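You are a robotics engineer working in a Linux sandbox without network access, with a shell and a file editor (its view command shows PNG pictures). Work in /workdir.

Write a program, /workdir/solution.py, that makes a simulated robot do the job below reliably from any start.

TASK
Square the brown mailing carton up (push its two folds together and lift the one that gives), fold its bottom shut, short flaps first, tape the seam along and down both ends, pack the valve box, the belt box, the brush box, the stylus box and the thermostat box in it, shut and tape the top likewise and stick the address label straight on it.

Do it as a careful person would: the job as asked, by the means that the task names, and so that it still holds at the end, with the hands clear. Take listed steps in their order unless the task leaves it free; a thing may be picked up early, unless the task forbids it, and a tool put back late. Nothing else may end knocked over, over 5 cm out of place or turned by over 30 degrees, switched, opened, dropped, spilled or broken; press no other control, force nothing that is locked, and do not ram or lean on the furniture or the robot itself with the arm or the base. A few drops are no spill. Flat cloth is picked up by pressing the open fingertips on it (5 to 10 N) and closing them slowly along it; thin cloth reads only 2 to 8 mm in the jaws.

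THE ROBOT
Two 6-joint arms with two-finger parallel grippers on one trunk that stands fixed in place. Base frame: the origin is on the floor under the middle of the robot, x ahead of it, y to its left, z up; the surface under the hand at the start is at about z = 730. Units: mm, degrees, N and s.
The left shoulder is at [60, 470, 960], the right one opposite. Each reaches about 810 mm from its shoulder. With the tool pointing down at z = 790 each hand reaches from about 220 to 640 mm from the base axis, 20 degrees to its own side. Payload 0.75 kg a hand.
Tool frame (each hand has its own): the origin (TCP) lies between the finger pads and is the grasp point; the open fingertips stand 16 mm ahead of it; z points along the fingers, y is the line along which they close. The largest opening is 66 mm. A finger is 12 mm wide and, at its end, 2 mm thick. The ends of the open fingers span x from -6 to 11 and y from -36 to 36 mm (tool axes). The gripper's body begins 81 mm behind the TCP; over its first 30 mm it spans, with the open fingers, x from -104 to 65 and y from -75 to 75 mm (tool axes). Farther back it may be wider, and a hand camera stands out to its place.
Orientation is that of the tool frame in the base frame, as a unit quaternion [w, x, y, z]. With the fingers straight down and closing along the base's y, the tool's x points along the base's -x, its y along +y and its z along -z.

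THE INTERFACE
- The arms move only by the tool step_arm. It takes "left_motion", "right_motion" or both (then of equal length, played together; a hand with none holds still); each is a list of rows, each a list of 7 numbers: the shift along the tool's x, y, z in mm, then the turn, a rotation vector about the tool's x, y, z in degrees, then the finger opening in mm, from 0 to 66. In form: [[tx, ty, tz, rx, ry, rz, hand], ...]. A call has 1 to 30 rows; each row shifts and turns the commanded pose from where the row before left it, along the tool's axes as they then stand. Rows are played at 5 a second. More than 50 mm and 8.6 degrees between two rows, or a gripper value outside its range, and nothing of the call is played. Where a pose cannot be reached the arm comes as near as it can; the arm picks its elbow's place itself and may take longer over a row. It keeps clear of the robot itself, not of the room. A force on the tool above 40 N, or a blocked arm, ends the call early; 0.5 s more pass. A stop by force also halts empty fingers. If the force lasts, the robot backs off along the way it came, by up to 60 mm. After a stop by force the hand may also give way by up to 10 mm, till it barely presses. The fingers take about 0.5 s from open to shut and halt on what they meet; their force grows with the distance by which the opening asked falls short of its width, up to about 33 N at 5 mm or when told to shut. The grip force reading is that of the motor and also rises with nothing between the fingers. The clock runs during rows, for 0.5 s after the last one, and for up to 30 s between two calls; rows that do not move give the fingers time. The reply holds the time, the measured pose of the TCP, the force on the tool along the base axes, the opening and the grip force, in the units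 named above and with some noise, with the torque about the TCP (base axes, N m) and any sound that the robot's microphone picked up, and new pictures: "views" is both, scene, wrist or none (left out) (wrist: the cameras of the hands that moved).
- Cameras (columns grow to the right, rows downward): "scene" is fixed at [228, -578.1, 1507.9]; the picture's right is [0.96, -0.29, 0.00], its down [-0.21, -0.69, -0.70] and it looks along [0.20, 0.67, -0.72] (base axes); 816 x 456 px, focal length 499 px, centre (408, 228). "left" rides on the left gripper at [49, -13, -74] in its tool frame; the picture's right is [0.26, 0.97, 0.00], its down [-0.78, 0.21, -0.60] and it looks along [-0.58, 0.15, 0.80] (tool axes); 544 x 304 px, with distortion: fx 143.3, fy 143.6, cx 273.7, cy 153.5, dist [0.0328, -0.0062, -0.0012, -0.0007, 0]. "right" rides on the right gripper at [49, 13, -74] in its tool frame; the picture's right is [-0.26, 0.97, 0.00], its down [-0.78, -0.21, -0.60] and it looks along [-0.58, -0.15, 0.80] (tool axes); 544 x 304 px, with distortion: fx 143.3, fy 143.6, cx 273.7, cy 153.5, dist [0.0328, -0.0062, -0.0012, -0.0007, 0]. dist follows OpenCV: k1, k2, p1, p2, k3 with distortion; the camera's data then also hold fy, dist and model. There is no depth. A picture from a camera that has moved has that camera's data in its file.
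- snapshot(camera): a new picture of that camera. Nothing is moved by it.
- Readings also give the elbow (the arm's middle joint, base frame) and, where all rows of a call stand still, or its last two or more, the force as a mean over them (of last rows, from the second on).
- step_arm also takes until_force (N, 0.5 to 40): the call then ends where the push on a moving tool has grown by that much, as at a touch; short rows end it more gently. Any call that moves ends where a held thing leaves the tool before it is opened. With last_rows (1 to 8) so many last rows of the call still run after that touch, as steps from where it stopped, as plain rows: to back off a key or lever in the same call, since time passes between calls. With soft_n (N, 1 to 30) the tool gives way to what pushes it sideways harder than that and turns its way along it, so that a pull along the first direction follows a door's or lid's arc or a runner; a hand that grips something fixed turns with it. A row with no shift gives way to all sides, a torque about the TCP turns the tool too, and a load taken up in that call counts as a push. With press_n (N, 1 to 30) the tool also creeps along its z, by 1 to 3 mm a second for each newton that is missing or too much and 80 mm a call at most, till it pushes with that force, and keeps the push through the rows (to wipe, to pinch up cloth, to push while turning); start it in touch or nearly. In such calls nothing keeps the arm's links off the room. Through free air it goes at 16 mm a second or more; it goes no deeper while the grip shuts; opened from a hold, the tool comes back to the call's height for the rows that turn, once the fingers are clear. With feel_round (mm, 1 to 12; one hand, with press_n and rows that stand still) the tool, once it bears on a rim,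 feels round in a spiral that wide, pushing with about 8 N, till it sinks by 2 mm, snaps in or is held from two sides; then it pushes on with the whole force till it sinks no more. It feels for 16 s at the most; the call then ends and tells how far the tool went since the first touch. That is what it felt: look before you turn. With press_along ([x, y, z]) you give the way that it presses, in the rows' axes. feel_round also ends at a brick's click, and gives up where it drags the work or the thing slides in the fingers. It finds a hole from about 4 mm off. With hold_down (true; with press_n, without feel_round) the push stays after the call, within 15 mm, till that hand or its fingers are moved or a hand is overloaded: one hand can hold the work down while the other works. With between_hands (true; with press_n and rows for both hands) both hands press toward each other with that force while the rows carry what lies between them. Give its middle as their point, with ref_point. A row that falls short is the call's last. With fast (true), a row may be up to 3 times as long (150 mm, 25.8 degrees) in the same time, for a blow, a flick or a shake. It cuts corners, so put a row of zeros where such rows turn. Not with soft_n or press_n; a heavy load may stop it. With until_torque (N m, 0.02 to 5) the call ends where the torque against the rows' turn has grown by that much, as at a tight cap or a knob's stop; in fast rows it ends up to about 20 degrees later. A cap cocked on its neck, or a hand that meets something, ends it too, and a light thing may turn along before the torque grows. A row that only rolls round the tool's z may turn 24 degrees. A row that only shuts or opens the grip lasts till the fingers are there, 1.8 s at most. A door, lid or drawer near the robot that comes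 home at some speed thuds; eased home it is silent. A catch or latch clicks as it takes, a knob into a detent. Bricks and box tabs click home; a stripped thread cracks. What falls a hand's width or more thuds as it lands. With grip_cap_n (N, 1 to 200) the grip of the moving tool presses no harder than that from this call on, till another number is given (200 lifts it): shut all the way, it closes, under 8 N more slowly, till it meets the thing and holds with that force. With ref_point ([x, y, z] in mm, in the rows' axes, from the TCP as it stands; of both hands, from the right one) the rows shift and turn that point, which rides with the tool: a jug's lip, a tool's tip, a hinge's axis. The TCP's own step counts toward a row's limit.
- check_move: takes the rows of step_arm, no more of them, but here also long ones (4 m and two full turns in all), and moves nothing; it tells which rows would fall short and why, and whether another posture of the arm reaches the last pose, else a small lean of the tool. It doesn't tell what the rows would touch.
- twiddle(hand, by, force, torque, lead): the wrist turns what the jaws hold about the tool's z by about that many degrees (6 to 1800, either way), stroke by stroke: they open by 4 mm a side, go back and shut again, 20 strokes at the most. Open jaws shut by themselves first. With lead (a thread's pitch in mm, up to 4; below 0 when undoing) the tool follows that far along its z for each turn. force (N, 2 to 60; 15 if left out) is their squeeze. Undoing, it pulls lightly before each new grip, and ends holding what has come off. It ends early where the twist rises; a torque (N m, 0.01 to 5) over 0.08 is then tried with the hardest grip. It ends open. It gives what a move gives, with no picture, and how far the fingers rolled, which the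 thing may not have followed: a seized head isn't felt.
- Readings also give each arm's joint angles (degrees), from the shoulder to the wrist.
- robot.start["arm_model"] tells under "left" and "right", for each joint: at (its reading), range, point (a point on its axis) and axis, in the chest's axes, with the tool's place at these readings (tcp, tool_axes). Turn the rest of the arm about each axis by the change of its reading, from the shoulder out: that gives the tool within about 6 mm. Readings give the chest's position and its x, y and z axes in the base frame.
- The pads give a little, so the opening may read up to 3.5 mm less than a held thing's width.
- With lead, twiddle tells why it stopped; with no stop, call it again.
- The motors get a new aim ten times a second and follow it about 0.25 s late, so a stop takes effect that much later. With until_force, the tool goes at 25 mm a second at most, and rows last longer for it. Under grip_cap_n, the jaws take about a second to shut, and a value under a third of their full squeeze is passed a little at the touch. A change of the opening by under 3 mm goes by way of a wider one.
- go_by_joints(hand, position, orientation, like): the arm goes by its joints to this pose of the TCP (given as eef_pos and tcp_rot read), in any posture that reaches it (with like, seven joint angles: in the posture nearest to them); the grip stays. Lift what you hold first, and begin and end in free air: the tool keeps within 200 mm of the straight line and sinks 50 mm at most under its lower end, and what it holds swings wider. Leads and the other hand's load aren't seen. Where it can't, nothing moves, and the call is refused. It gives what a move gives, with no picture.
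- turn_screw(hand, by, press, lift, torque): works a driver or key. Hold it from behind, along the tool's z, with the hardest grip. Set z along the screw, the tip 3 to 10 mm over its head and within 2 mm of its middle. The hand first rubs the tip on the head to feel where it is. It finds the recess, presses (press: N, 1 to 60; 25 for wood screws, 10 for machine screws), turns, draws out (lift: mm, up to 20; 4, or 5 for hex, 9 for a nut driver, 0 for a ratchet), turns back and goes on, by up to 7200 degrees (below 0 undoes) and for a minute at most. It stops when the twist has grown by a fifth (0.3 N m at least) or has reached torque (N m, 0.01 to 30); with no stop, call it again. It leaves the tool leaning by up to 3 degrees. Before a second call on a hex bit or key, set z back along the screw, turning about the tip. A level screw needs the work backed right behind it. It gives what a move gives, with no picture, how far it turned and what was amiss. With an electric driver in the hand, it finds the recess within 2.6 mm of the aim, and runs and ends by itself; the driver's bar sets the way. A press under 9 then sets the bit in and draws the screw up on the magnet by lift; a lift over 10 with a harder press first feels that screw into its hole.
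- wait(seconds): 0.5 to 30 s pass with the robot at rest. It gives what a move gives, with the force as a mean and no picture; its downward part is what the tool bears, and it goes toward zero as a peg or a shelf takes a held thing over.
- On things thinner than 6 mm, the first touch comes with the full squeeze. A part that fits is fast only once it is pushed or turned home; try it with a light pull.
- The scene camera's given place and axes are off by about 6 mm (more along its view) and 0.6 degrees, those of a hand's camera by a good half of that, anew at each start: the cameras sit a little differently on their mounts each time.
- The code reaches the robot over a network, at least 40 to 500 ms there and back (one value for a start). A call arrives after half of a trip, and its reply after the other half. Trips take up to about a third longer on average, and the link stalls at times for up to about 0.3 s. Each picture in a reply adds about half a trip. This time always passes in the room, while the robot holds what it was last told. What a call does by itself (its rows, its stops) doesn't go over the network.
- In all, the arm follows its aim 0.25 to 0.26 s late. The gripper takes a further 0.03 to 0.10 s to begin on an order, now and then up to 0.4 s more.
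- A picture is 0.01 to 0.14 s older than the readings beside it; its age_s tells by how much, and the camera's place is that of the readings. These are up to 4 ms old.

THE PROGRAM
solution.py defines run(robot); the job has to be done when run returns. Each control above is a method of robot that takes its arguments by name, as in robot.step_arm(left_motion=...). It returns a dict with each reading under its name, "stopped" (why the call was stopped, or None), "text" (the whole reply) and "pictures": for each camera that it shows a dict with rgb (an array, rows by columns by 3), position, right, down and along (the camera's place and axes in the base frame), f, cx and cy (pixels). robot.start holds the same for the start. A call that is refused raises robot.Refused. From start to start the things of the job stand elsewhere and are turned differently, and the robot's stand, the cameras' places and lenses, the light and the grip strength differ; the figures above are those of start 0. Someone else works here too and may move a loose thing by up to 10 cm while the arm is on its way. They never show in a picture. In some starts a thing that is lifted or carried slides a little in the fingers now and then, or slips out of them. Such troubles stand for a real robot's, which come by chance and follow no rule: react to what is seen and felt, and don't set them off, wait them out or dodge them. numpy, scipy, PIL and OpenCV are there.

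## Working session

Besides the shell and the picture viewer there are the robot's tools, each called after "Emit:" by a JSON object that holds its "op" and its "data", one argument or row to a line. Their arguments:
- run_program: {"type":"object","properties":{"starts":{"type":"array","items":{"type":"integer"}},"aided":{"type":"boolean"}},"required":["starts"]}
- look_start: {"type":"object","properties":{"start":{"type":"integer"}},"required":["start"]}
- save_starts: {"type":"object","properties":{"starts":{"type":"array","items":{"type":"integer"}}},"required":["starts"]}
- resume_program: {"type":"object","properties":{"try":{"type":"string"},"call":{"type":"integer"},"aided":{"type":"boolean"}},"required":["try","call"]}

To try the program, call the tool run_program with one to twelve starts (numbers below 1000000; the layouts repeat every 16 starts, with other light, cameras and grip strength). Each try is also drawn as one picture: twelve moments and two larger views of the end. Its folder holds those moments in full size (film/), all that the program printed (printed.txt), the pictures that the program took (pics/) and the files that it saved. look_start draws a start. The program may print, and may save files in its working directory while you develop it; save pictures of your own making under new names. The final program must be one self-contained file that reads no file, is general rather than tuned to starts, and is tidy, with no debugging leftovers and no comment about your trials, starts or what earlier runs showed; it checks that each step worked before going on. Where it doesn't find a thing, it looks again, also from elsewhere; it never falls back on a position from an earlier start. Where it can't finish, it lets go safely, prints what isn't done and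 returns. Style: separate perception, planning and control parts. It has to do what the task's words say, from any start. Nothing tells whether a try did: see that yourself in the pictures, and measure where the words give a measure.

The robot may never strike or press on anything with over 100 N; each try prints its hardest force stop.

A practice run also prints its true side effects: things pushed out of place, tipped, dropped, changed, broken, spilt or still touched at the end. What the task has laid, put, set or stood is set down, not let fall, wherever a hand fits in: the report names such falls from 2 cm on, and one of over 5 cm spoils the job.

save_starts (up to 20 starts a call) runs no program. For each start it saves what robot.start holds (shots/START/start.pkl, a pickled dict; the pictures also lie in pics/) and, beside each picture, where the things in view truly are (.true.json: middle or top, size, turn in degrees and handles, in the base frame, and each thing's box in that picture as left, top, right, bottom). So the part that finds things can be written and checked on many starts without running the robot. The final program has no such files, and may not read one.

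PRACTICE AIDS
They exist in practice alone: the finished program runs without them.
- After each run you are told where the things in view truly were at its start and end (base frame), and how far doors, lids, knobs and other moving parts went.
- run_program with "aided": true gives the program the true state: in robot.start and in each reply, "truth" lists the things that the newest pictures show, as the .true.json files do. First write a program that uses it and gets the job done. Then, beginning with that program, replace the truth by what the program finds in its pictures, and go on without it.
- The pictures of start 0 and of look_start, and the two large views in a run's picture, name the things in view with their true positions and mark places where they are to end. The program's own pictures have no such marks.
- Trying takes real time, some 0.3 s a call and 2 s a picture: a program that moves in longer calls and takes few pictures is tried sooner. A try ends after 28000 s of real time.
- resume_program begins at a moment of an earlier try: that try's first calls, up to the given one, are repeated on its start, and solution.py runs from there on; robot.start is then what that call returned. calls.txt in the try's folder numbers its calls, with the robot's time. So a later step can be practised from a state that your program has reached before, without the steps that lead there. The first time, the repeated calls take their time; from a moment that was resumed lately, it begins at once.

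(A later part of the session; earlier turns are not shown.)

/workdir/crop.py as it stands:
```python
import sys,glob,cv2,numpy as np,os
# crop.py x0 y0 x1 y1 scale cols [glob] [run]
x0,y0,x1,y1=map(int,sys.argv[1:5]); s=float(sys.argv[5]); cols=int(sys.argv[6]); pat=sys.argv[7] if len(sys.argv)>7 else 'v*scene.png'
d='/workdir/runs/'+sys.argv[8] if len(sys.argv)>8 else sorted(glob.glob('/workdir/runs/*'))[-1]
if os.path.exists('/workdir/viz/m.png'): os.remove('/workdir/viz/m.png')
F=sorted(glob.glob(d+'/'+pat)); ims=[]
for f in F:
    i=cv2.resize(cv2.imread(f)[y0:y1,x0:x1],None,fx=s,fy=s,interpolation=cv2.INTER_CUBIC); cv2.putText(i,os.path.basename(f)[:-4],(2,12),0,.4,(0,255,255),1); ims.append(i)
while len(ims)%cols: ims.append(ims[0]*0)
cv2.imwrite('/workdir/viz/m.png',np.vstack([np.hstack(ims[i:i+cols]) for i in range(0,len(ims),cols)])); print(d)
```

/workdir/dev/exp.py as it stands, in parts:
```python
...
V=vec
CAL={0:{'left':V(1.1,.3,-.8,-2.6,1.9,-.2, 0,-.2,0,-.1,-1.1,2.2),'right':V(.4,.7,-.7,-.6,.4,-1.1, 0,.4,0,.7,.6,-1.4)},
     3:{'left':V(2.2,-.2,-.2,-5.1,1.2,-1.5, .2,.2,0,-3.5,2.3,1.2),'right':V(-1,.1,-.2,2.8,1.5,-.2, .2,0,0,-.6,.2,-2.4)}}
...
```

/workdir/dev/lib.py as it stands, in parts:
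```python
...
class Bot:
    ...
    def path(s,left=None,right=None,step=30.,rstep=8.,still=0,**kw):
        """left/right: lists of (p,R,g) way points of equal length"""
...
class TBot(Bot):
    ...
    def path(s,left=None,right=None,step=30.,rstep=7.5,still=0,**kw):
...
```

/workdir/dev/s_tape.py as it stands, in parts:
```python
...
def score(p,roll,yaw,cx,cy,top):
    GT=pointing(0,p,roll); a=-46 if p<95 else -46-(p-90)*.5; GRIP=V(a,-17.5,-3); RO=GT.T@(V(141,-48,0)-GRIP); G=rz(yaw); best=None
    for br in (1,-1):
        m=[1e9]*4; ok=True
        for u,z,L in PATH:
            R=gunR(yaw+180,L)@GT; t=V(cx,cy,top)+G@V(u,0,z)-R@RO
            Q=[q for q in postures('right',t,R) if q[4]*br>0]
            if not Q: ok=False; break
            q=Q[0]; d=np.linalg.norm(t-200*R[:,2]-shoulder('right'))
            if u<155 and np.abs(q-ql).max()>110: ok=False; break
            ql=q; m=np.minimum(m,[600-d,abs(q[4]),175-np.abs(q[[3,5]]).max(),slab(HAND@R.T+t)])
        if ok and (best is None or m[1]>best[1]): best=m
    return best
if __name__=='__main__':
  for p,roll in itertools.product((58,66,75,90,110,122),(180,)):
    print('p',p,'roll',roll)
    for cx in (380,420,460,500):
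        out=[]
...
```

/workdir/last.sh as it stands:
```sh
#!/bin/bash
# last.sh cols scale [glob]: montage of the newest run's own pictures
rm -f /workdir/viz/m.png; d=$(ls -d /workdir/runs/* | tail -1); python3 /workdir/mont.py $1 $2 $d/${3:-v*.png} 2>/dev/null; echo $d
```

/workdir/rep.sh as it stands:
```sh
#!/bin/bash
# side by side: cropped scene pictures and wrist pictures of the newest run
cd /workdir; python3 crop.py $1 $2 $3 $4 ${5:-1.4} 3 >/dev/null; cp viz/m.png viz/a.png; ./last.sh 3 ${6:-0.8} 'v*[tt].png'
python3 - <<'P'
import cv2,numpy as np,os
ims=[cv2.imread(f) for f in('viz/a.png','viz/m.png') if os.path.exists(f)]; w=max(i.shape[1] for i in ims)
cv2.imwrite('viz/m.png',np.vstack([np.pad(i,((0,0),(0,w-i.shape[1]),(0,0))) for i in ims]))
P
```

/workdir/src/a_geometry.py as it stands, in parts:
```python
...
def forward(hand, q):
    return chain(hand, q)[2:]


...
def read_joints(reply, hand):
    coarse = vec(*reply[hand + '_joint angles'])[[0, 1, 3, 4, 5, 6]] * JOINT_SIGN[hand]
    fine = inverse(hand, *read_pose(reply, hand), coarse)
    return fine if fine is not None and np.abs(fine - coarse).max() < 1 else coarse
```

Emit:
{"op": "resume_program", "data": {
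  "try": "026_start0",
  "call": 85,
  "aided": true
}}

```text
start 0: the program ran to its end; ended at 332 s after 43 calls; force stops 0; side effects: order gun is still touched; picture: runs/035_start0/film.png
truly, at the start (base frame, mm): brown mailing carton middle [394.0, 5.0, 732.0], turned -94.0 degrees; valve box middle [498.0, 416.0, 758.0], turned -32.0 degrees; brown mailing carton inside top [350.0, 8.0, 813.0], turned -94.0 degrees; belt box middle [445.0, 312.0, 751.0], turned -32.0 degrees; brush box middle [391.0, 477.0, 753.0], turned -32.0 degrees; stylus box middle [358.0, 361.0, 750.0], turned -32.0 degrees; thermostat box middle [294.0, 418.0, 755.0], turned -32.0 degrees; address label middle [545.0, -254.0, 805.0], turned -104.0 degrees; brown mailing carton left bottom flap middle [309.0, 41.0, 738.0], turned to 0.0 degrees (shut 90.0, open 0.0); brown mailing carton front bottom flap middle [303.0, 11.0, 732.0], turned to 0.0 degrees (shut 90.0, open 0.0); brown mailing carton left wall middle [396.0, 35.0, 738.0], turned to 2.0 degrees (shut 90.0, open 0.0); brown mailing carton back bottom flap middle [292.0, -149.0, 741.0], turned to 0.0 degrees (shut 90.0, open 0.0); brown mailing carton back wall middle [383.0, -155.0, 741.0], turned to 178.0 degrees (shut 90.0, open 0.0); brown mailing carton right bottom flap middle [294.0, -179.0, 735.0], turned to -0.0 degrees (shut 90.0, open 0.0); brown mailing carton left top flap middle [483.0, 29.0, 738.0], turned to 0.0 degrees (shut 90.0, open 0.0); order board middle [397.0, 401.0, 734.0], turned -122.0 degrees
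truly, at the end (base frame, mm): brown mailing carton middle [293.0, -6.0, 861.0], turned -50.0 degrees; valve box middle [498.0, 416.0, 758.0], turned -32.0 degrees; belt box middle [445.0, 312.0, 751.0], turned -32.0 degrees; brush box middle [391.0, 477.0, 753.0], turned -32.0 degrees; stylus box middle [358.0, 361.0, 750.0], turned -32.0 degrees; thermostat box middle [294.0, 418.0, 755.0], turned -32.0 degrees; address label middle [545.0, -254.0, 805.0], turned -104.0 degrees; red tape gun middle [380.0, 40.0, 1136.0], turned 45.0 degrees; brown mailing carton left wall middle [285.0, 130.0, 861.0], turned to 88.4 degrees (shut 90.0, open 0.0); brown mailing carton left bottom flap middle [310.0, 99.0, 907.0], turned to 91.6 degrees (shut 90.0, open 0.0); brown mailing carton left top flap middle [285.0, 130.0, 774.0], turned to -0.0 degrees (shut 90.0, open 0.0); brown mailing carton back bottom flap middle [396.0, 75.0, 936.0], turned to 53.5 degrees (shut 90.0, open 0.0); brown mailing carton back wall middle [421.0, 96.0, 861.0], turned to 91.6 degrees (shut 90.0, open 0.0); brown mailing carton front bottom flap middle [318.0, 14.0, 937.0], turned to 53.0 degrees (shut 90.0, open 0.0); brown mailing carton back top flap middle [421.0, 95.0, 770.0], turned to 0.4 degrees (shut 90.0, open 0.0); brown mailing carton right bottom flap middle [403.0, -9.0, 906.0], turned to 92.5 degrees (shut 90.0, open 0.0)
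truly, parts that move: brown mailing carton left bottom flap turns from 90 (shut) to 0 (open) degrees: 0 at the start, 0 to 93.6 on the way, 91.6 at the end; brown mailing carton front bottom flap turns from 90 (shut) to 0 (open) degrees: 0 at the start, 0 to 90.3 on the way, 53 at the end; brown mailing carton left wall turns from 90 (shut) to 0 (open) degrees: 2 at the start, 2 to 88.4 on the way, 88.4 at the end; brown mailing carton back bottom flap turns from 90 (shut) to 0 (open) degrees: 0 at the start, 0 to 90.7 on the way, 53.5 at the end; brown mailing carton back wall turns from 90 (shut) to 0 (open) degrees: 178 at the start, 91.6 to 178 on the way, 91.6 at the end; brown mailing carton right bottom flap turns from 90 (shut) to 0 (open) degrees: -0 at the start, -0 to 102.1 on the way, 92.5 at the end; brown mailing carton left top flap turns from 90 (shut) to 0 (open) degrees: 0 at the start, 0 to 0 on the way, -0 at the end; brown mailing carton right wall turns from 90 (shut) to 0 (open) degrees: 87.7 at the start, 87.6 to 87.7 on the way, 87.6 at the end
[array([   3.3,   30.5,  111. ,    5.5,   53. , -166.6]), array([   3.3,   30.5,  111. , -174.5,  -53. ,   13.4])] []
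92  r p [ 383.9 -434.8  751.9] dp [-0.4 -0.4 -0.1] dR [-0.  0. -0.] F [-0. -0.  2.] w 45.5
95  r p [ 386.1 -434.9  842.2] dp [ 1.8 -0.5  0.2] dR [-0. -0. -0.] F [-2. -0. -7.] w 21.6
[array([  23.7,    3.3,  120.9,  173.5,   49.2, -164.1]), array([ 23.7,   3.3, 120.9,  -6.5, -49.2,  15.9])]
w 21.6     gun roller [179.2 176.6 -52.2] lean 0.9 []
checkpoint gun call 104
w 21.6     gun roller [154.5 176.5 -49.2] lean 0.9 []
w 21.6     gun roller [144.8 177.  -47.4] lean -0.1 []
w 21.6     gun roller [126.7 178.9 -42.9] lean -3.9 []
w 21.6     gun roller [110.1 177.3 -39.3] lean -7.3 []
w 21.6     gun roller [ 93.8 176.6 -36.9] lean -10.1 []
w 21.6     gun roller [ 98.8 178.1  12.3] lean -9.4 []
w 21.6     gun roller [106.4 174.6   7.8] lean -0.4 []
w 21.6     gun roller [ 29.8 174.9   8.2] lean 3.0 []
115  l p [399.6  73.5 913.7] dp [ 1.4  7.1 -2.8] dR [ 3. -4. -2.] F [ 2. -2. 21.] w 0.0
w 21.6     gun roller [ -2.8 180.8   8.2] lean 13.3 []
w 23.8     gun roller [ 10.1 171.2  46.9] lean 46.7 []
checkpoint end call 118
w 24.6     gun roller [-21.9 141.3 106.1] lean 81.5 []
w 26.5     gun roller [-29.8 122.4 111.5] lean 90.4 []
     backB=90.4 leftB=91.4 rightB=94.7 frontB=53.2 backW=92.4 leftW=87.6 rightW=87.6 C=[329.0, -15.0, 861.0] yaw -69.0 tilt 90
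w 33.9     gun roller [ -6.7 123.5  39.1] lean 51.5 []
w 23.0     gun roller [-42.8 113.6  73.3] lean 5.9 []
     backB=53.5 leftB=91.6 rightB=92.5 frontB=53 backT=0.4 leftT=-0 backW=91.6 leftW=88.4 C=[293.0, -6.0, 861.0] yaw -50.0 tilt 90
```

```bash
cd /workdir && ./rep.sh 200 60 530 380 1.3
```

```text
/workdir/runs/035_start0
```

View /workdir/viz/m.png

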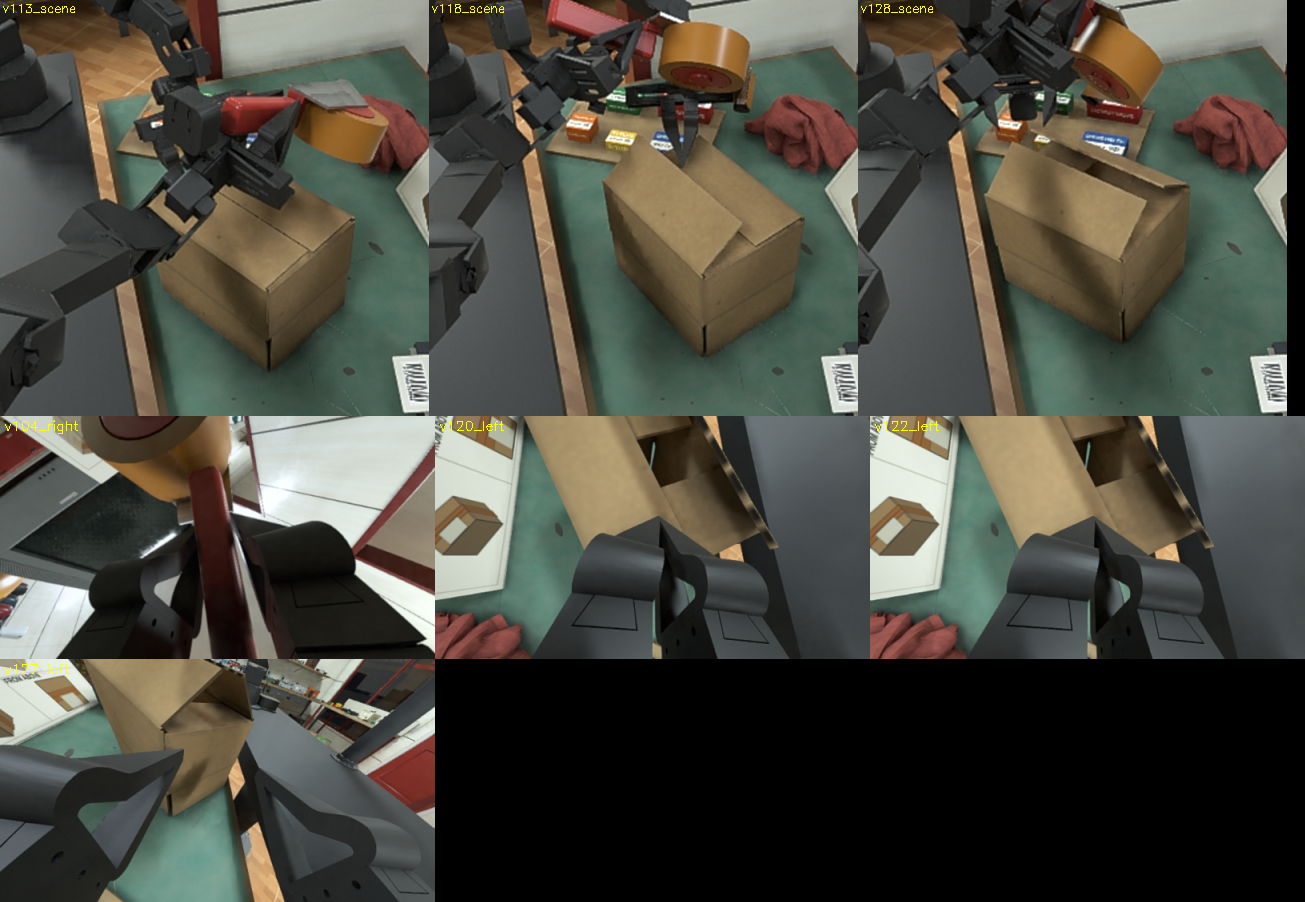

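```bash
cd /workdir && cat > dev/gunlog.py <<'E'
import sys,glob,pickle
sys.path.insert(0,'/workdir/dev')
from exp import *
d=glob.glob('/workdir/runs/'+sys.argv[1]+'*')[0]
L=pickle.load(open(d+'/log.pkl','rb')); h='right'
for r in L:
    T=[t for t in r.get('truth',[]) if 'gun' in t['name']]
    if h+'_eef_pos' in r and T:
        t=T[0]; q=read_joints(r,h)+CAL[0][h][:6]; p,R=forward(h,q)
        c=R.T@(V(*t['centre'])-p); d=c-R.T@(V(*t['handles'][0])-p)
        print(r['n'],r['clock'],'q',q.round(),'c',c.round(),'pivot',round(np.degrees(np.arctan2(d[2],d[0])),1),'pry',round(np.degrees(np.arcsin(d[1]/95.3)),1),'w',r[h+'_grip_width'],'g',(R.T@-Z*10).round(),[l for l in r['text'].split('\n') if l.startswith('heard')])
E
python3 dev/gunlog.py 035 | sed -n '4,14p'; python3 dev/gunlog.py 029 | sed -n '4,24p'
```

```text
90 267.3 q [   4.   21.  114.    5.   59. -166.] c [ 65. -18.  36.] pivot -15.1 pry -10.4 w 45.5 g [ 3.  0. 10.] []
91 268.1 q [   4.   21.  114.    5.   59. -166.] c [ 65. -17.  37.] pivot -15.0 pry -10.4 w 45.5 g [ 3.  0. 10.] []
92 269.8 q [   4.   30.  115.    6.   50. -166.] c [ 49. -18. -20.] pivot -15.0 pry -10.6 w 45.5 g [ 3. -0. 10.] []
93 271.3 q [   3.   30.  115.    6.   50. -167.] c [ 49. -17. -21.] pivot -14.9 pry -11.2 w 21.6 g [ 3.  0. 10.] []
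94 272.6 q [   3.   27.  115.    6.   52. -166.] c [ 51. -16. -16.] pivot -9.4 pry -10.5 w 21.6 g [ 3. -0. 10.] []
95 274.8 q [   3.   17.  113.    5.   64. -165.] c [ 56. -16.   5.] pivot 13.1 pry -9.8 w 21.6 g [ 3. -0. 10.] []
96 276.7 q [   3.    2.   93.    5.   64. -165.] c [ 52. -16.  28.] pivot 40.7 pry -10.2 w 21.6 g [-3.  2.  9.] []
97 283.0 q [ 24.   4. 121.  -6. -50.  15.] c [ 48. -17.  35.] pivot 47.9 pry -10.6 w 21.6 g [10. -2. -3.] []
98 283.9 q [ 24.   4. 121.  -6. -49.  15.] c [ 48. -17.  36.] pivot 48.0 pry -10.6 w 21.6 g [10. -2. -3.] []
99 285.1 q [ 24.   4. 121.  -6. -50.  15.] c [ 48. -17.  35.] pivot 48.0 pry -10.6 w 21.6 g [10. -2. -3.] []
100 287.4 q [ 24.   4. 121.  -6. -50.  15.] c [ 47. -16.  35.] pivot 47.8 pry -10.3 w 21.6 g [10. -2. -3.] []
91 268.9 q [ 15.   7. 145. -93.  15. -62.] c [  7. -17.  74.] pivot 32.3 pry -10.8 w 45.5 g [-5.  0.  8.] []
92 270.8 q [  15.   22.  145. -135.   21.  -17.] c [ 39. -17.  22.] pivot 32.4 pry -10.8 w 45.5 g [-5.  0.  8.] []
93 272.3 q [  15.   22.  145. -135.   21.  -17.] c [ 39. -17.  21.] pivot 32.4 pry -10.8 w 21.8 g [-5.  0.  8.] []
94 273.7 q [  15.   16.  145. -125.   19.  -28.] c [ 39. -16.  23.] pivot 33.8 pry -10.7 w 21.8 g [-5. -0.  8.] []
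95 275.4 q [ 15.   0. 144. -68.  16. -88.] c [ 38. -16.  22.] pivot 34.4 pry -10.5 w 21.8 g [-5. -0.  8.] []
96 277.5 q [ 15. -15. 124. -67.  17. -91.] c [ 39. -17.  21.] pivot 34.1 pry -10.8 w 21.8 g [-9.  3.  4.] []
97 282.6 q [ 20.  -3.  97.  30.  31. -23.] c [ 37. -17.  22.] pivot 35.4 pry -11.0 w 21.8 g [ 8. -2.  5.] []
98 283.5 q [ 20.  -3.  97.  31.  31. -23.] c [ 38. -17.  21.] pivot 35.1 pry -10.6 w 21.8 g [ 8. -2.  5.] []
100 285.1 q [ 20.  -3.  97.  30.  31. -23.] c [ 37. -17.  22.] pivot 35.6 pry -10.8 w 21.8 g [ 8. -2.  5.] []
101 287.4 q [ 20.  -3.  97.  31.  31. -23.] c [ 38. -17.  21.] pivot 35.4 pry -10.9 w 21.8 g [ 8. -2.  5.] []
102 288.9 q [ 21.   2. 114.  79.  22. -60.] c [ 37. -16.  22.] pivot 35.0 pry -10.5 w 21.8 g [ 8. -4.  5.] []
103 289.8 q [ 21.   3. 114.  80.  22. -62.] c [ 38. -17.  22.] pivot 35.2 pry -10.8 w 21.8 g [ 8. -4.  5.] []
104 290.7 q [ 21.   3. 114.  78.  22. -62.] c [ 38. -16.  22.] pivot 35.4 pry -10.9 w 21.8 g [ 8. -4.  5.] []
107 292.9 q [ 25.   3. 114.  81.  19. -58.] c [ 37. -19.  22.] pivot 35.0 pry -14.9 w 22.4 g [ 7. -5.  5.] ['heard: rip']
110 295.3 q [ 25.  -0. 110.  61.  21. -36.] c [ 37. -21.  21.] pivot 34.9 pry -17.0 w 23.0 g [ 7. -5.  5.] ['heard: rip']
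112 298.5 q [ 56.   6.  93. -47.  40.  47.] c [ 39. -22.  23.] pivot 35.4 pry -15.9 w 22.6 g [8. 2. 5.] []
115 301.3 q [ 66.  11.  84. -50.  46.  54.] c [ 39. -25.  22.] pivot 34.2 pry -19.7 w 24.2 g [8. 1. 5.] ['heard: rip']
```

```bash
cd /workdir && sed -i 's/^PATH=.*/PATH=[(155,-55,10),(125,-55,8),(125,0,8),(60,12,3),(0,12,0),(-60,12,0),(-100,12,15),(-113,12,30),(-125,0,48),(-125,-45,52),(-145,-60,45),(-145,-70,15)]/; s/(58,66,75,90,110,122),(180,)/(75,82,90,100),(0,)/; s/a=-46 if p<95 else -46-(p-90)\*.5/a=-36 if p<95 else -42/; s/(380,420,460,500)/(380,420,460,500,540)/' dev/s_tape.py; python3 dev/s_tape.py
```

```text
p 75 roll 0
   cx 380 -80:[-160,-160] -70:[-160,-100] -60:[-80,-60]
   cx 420 -80:[-160,-160] -70:[-160,-100] -60:[-60,-60] 0:[-160,-100]
   cx 460 -70:[-140,-120] 0:[-160,-120]
   cx 500 -70:[-120,-120] -10:[-160,-140]
p 82 roll 0
   cx 380 -80:[-160,-140] -70:[-160,-80] -60:[-120,-40] -50:[0,0] 0:[-160,-100]
   cx 420 -80:[-160,-140] -70:[-140,-80] -60:[-40,-40] -50:[20,20] 0:[-160,-20]
   cx 460 -80:[-160,-160] -70:[-160,-100] -60:[-60,-60] -10:[-160,-120] 0:[-160,-120]
   cx 500 -80:[-160,-160] -70:[-100,-100] -60:[-40,-40] -10:[-160,-100]
   cx 540 -70:[-140,-140] -20:[-160,-160]
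p 90 roll 0
   cx 380 -90:[-160,-160] -80:[-160,-120] -70:[-140,-60] 0:[-160,60]
   cx 420 -90:[-160,-160] -80:[-160,-120] -70:[-160,-60] -60:[-80,-20] -50:[40,40] -10:[-160,-100] 0:[-160,-20]
   cx 460 -80:[-160,-140] -70:[-160,-80] -60:[-60,-40] -10:[-160,0] 0:[-160,-120]
   cx 500 -80:[-160,-140] -70:[-140,-80] -20:[-160,-140] -10:[-160,-100]
   cx 540 -80:[-160,-160] -70:[-120,-120] -20:[-160,-80]
p 100 roll 0
   cx 380 -90:[-160,-140] -80:[-160,-100] -70:[-160,-40] -60:[-80,0] -50:[20,40] -10:[-160,-60] 0:[-160,40]
   cx 420 -90:[-160,-160] -80:[-160,-100] -70:[-160,-60] -60:[-60,-40] -10:[-160,60] 0:[-160,-20]
   cx 460 -90:[-160,-160] -80:[-160,-120] -70:[-140,-60] -60:[-40,-20] -20:[-160,-100] -10:[-160,0] 0:[-160,-120]
   cx 500 -80:[-160,-120] -70:[-120,-120] -20:[-160,20] -10:[-160,-120]
   cx 540 -80:[-140,-140] -70:[-100,-100] -30:[-160,-140] -20:[-160,-100]
```

```bash
cd /workdir && cp solution.py dev/x_tape1.py && cat > solution.py <<'E'
def run(robot):
    t = robot.start['truth']
    r = robot.step_arm(right_motion=[[0,0,0,0,0,0,0]]*4, left_motion=[[0,0,0,0,0,0,0]]*4)
    print(r['right_gripper_force'], r['left_gripper_force'], r['right_grip_width'], r['clock'])
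E
cat dev/t_cal2.py; cat dev/edgefit.py
```

```text
from t_cal import *
def torques(h,q):
    c=chain(h,q); s,e,w,p=c['pts'][0],c['pts'][2],c['pts'][3],c['p']
    M=[((s+e)/2,0.8,1),((e+w)/2,0.6,2),(w+(p-w)*0.45,0.9,5)]
    return np.array([sum(np.dot(np.cross((m-c['pts'][j])/1000,[0,0,-9.81*k]),c['axes'][j]) for m,k,last in M if last>=j) for j in range(6)])
def campose(h,r,th):
    q=q6(r,h); tq=r['tq']
    p0,R0=fk(h,q); p,R=fk(h,q+th[:6]+np.r_[0,th[12:16],0]*tq+np.r_[0,th[16:20],0]*np.tanh(tq/0.1))
    c=r['pictures'][h]; Rm=R0.T@camR(c); pm=R0.T@(c['position']-p0)
    return R@rot(th[6:9])@Rm, p+R@(pm+th[9:12]), p-p0, R@R0.T
for run,tab in (('005_start0',(213,567)),('005_start3',(213,517))):
    out=pickle.load(open(f'cal_{run}.pkl','rb')); T=truth_of([o[1] for o in out])
    for hh in SIDE:
      D=[o for o in out if o[0]==hh and abs(o[1][hh+'_force'][1])<12]
      for o in D: o[1]['tq']=torques(hh,q6(o[1],hh)); o[1]['G']=green(o[1]['pictures'][hh]['rgb']); o[1]['ok']=valid_mask(o[1]['pictures'][hh]); o[1]['E']=edges(T,o[1]['pictures'][hh]['position'],tab)
      for name,pr in (('offsets',np.r_[[4]*6,[.35]*3,[3]*3,[1e-4]*8,[2]*10]),('+sag',np.r_[[4]*6,[.35]*3,[3]*3,[1]*8,[2]*10])):
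        def adj(P,I,th):
            P=P.copy(); e=th[20:]
            for k,cn in ((0,'brown mailing carton'),(1,'order board')):
                c=V(*T[cn]['centre']); P[I==k]=(P[I==k]-c)@rz(e[3*k+2]*.2).T+c+[e[3*k]*.3,e[3*k+1]*.3,0]
            P[I==2,0]+=e[6]*3+(P[I==2,1])*e[8]*.005; P[I==3,1]+=e[7]*3+(P[I==3,0]-400)*e[9]*.005
            return P
        th=np.zeros(30)
        M=[(o[4][0],o[4][1],o[4][2],np.full(len(o[4][0]),9)) for o in D]
        for w in (0,5,3,2,2):
            if w:
                M=[]
                for o in D:
                    r=o[1]; P,N,I=r['E']; R,p,_,_=campose(hh,r,th); good,m,n=match(r['pictures'][hh],r['G'],r['ok'],R,p,adj(P,I,th),N,w); M.append((P[good],m[good],n[good],I[good]))
            def f(th):
                res=[]
                for o,(P,m,n,I) in zip(D,M):
                    R,p,_,_=campose(hh,o[1],th); res.append(((proj(o[1]['pictures'][hh],adj(P,I,th),R,p)-m)*n).sum(1))
                e=np.concatenate(res); s=max(w,3)/4 if w else 2
                return np.r_[np.sign(e)*s*np.sqrt(np.log1p((e/s)**2))/3,th/pr]
            s=least_squares(f,th,max_nfev=8); th=s.x
        print(run,hh,name,'n',len(s.fun),'rms %.2f'%(3*np.sqrt(np.mean(s.fun[:-30]**2))),'off',th[:6],'mount',th[6:12],'sag',(th[12:16]*100).round()/100*10,'bl',th[16:20],'tab',th[26:]*[3,3,1,1])
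      rows=[]
      for o,(P,m,n,I) in zip(D,M):
        R,p,dp,dR=campose(hh,o[1],th); c=o[1]['pictures'][hh]; P=adj(P,I,th); tcp=pose(o[1],hh)[0]
        g=least_squares(lambda x:np.r_[((proj(c,P,rot(x[:3])@R,tcp+rot(x[:3])@(p-tcp)+x[3:])-m)*n).sum(1)/2,x[:3]/1,x[3:]/5],np.zeros(6),loss='cauchy',f_scale=.5)
        rows.append(np.r_[g.x,dp])
      rows=np.array(rows); print('   resid sd',rows[:,:6].std(0).round(2).tolist(),'dtcp mean',rows[:,6:].mean(0),'sd',rows[:,6:].std(0))
from lib import *
from scipy.ndimage import map_coordinates
def truth_of(log):
    T={}
    for r in log:
        for t in r.get('truth',[]): T.setdefault(t['name'],t)
    return T
def rect(c,size,yaw,z):
    s=np.array(size[:2])/2
    P=np.array([[1,1],[-1,1],[-1,-1],[1,-1]])*s@rz(yaw)[:2,:2].T+c[:2]
    return np.c_[P,np.full(4,z)]
def green(rgb):
    f=cv2.GaussianBlur(rgb.astype(np.float32),(0,0),0.7)
    return (f[...,1]-f[...,0])/(f.sum(2)+30)
def samples(poly,step=8,closed=True):
    P=[];N=[]
    for i in range(len(poly) if closed else len(poly)-1):
        a,b=poly[i],poly[(i+1)%len(poly)]; n=int(np.linalg.norm(b-a)/step)
        t=(np.arange(n)+.5)/n; P.append(a+(b-a)*t[:,None]); d=unit(b-a); N.append(np.tile([d[1],-d[0],0],(n,1)))
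    return np.vstack(P),np.vstack(N)   # outward normals of a ccw polygon
def at(img,uv): return map_coordinates(img,[uv[...,1],uv[...,0]],order=1,mode='nearest')
def valid_mask(c):
    if 'dist' not in c: return np.ones(c['rgb'].shape[:2],bool)
    f=cv2.GaussianBlur(c['rgb'].astype(np.float32),(0,0),1)
    sat=(f.max(2)-f.min(2))/(f.max(2)+10)
    bad=((f.max(2)<45)|((sat<0.16)&(f.max(2)<130))).astype(np.uint8)
    bad=cv2.morphologyEx(bad,cv2.MORPH_OPEN,np.ones((5,5),np.uint8))
    return cv2.dilate(bad,np.ones((5,5),np.uint8))==0
def match(c,G,ok,R,p,P,N,w):
    uv=proj(c,P,R,p); T=np.cross(N,[0,0,1.]); t=proj(c,P+T,R,p)-uv; t/=np.linalg.norm(t,axis=1,keepdims=True)
    n=np.c_[t[:,1],-t[:,0]]; n*=np.sign(((proj(c,P+N,R,p)-uv)*n).sum(1))[:,None]
    X=(P-p)@R; H,W=G.shape
    vis=(X[:,2]>0.4*np.linalg.norm(X,axis=1))&(uv[:,0]>3)&(uv[:,0]<W-4)&(uv[:,1]>3)&(uv[:,1]<H-4)
    s=np.arange(-w-2,w+2.1,.5); L=uv[:,None]+n[:,None]*s[None,:,None]
    g=at(G,L); o=at(ok.astype(np.float32),L)>.9
    d=(g[:,4:]-g[:,:-4])*(o[:,4:]&o[:,:-4]); ss=s[2:-2]
    k=d[:,1:-1].argmax(1)+1; i=np.arange(len(k)); a,b,e=d[i,k-1],d[i,k],d[i,k+1]
    off=ss[k]+.25*np.clip((a-e)/(a-2*b+e-1e-9),-2,2)
    good=vis&(b>0.05)&(a>0)&(e>0)
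    return good,uv+n*off[:,None],n
def fitcam(c,P,N,coarse=True):
    G=green(c['rgb']); ok=valid_mask(c); R0=camR(c); p0=np.array(c['position'],float); H,W=G.shape
    x=np.zeros(6)
    if coarse:
        S=cv2.GaussianBlur(np.clip(G/0.04,-1,1)*ok,(0,0),2); best=-1e9
        Pa,Pb=P[::2]+N[::2]*8,P[::2]-N[::2]*8
        for a in np.arange(-8,8.1,2):
          for b in np.arange(-8,8.1,2):
            for e in np.arange(-8,8.1,2):
                R=R0@rot([a,b,e]); ua,ub=proj(c,Pa,R),proj(c,Pb,R); X=(Pa-p0)@R
                v=(X[:,2]>0.4*np.linalg.norm(X,axis=1))&(ua[:,0]>0)&(ua[:,0]<W)&(ua[:,1]>0)&(ua[:,1]<H)
                sc=(at(S,ua[v])-at(S,ub[v])).sum()
                if sc>best: best=sc; x[:3]=rv(R@R0.T)
    for w in (12,8,5,3,2,2):
        good,m,n=match(c,G,ok,rot(x[:3])@R0,p0+x[3:],P,N,w)
        f=lambda x:np.r_[((proj(c,P[good],rot(x[:3])@R0,p0+x[3:])-m[good])*n[good]).sum(1),x[:3]/10,x[3:]/30]
        s=least_squares(f,x,loss='cauchy',f_scale=w/3); x=s.x
    sd=np.sqrt(np.diag(np.linalg.inv(s.jac.T@s.jac)))
    return x,sd,(P[good],m[good],n[good]),np.sqrt(np.mean(s.fun[:-6]**2))
def model(T):
    c=T['brown mailing carton']; yaw=c['yaw']
    w=T['brown mailing carton back wall']; d=np.array(w['pivot'])-T['brown mailing carton left wall']['pivot']; yaw=np.degrees(np.arctan2(d[1],d[0]))
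    cc=np.array(c['centre'])+rz(yaw)@V(80,0,0)
    b=T['order board']
    return [rect(cc,(380,261),yaw,738),rect(np.array(b['centre']),b['size'],b['yaw'],737)]
```

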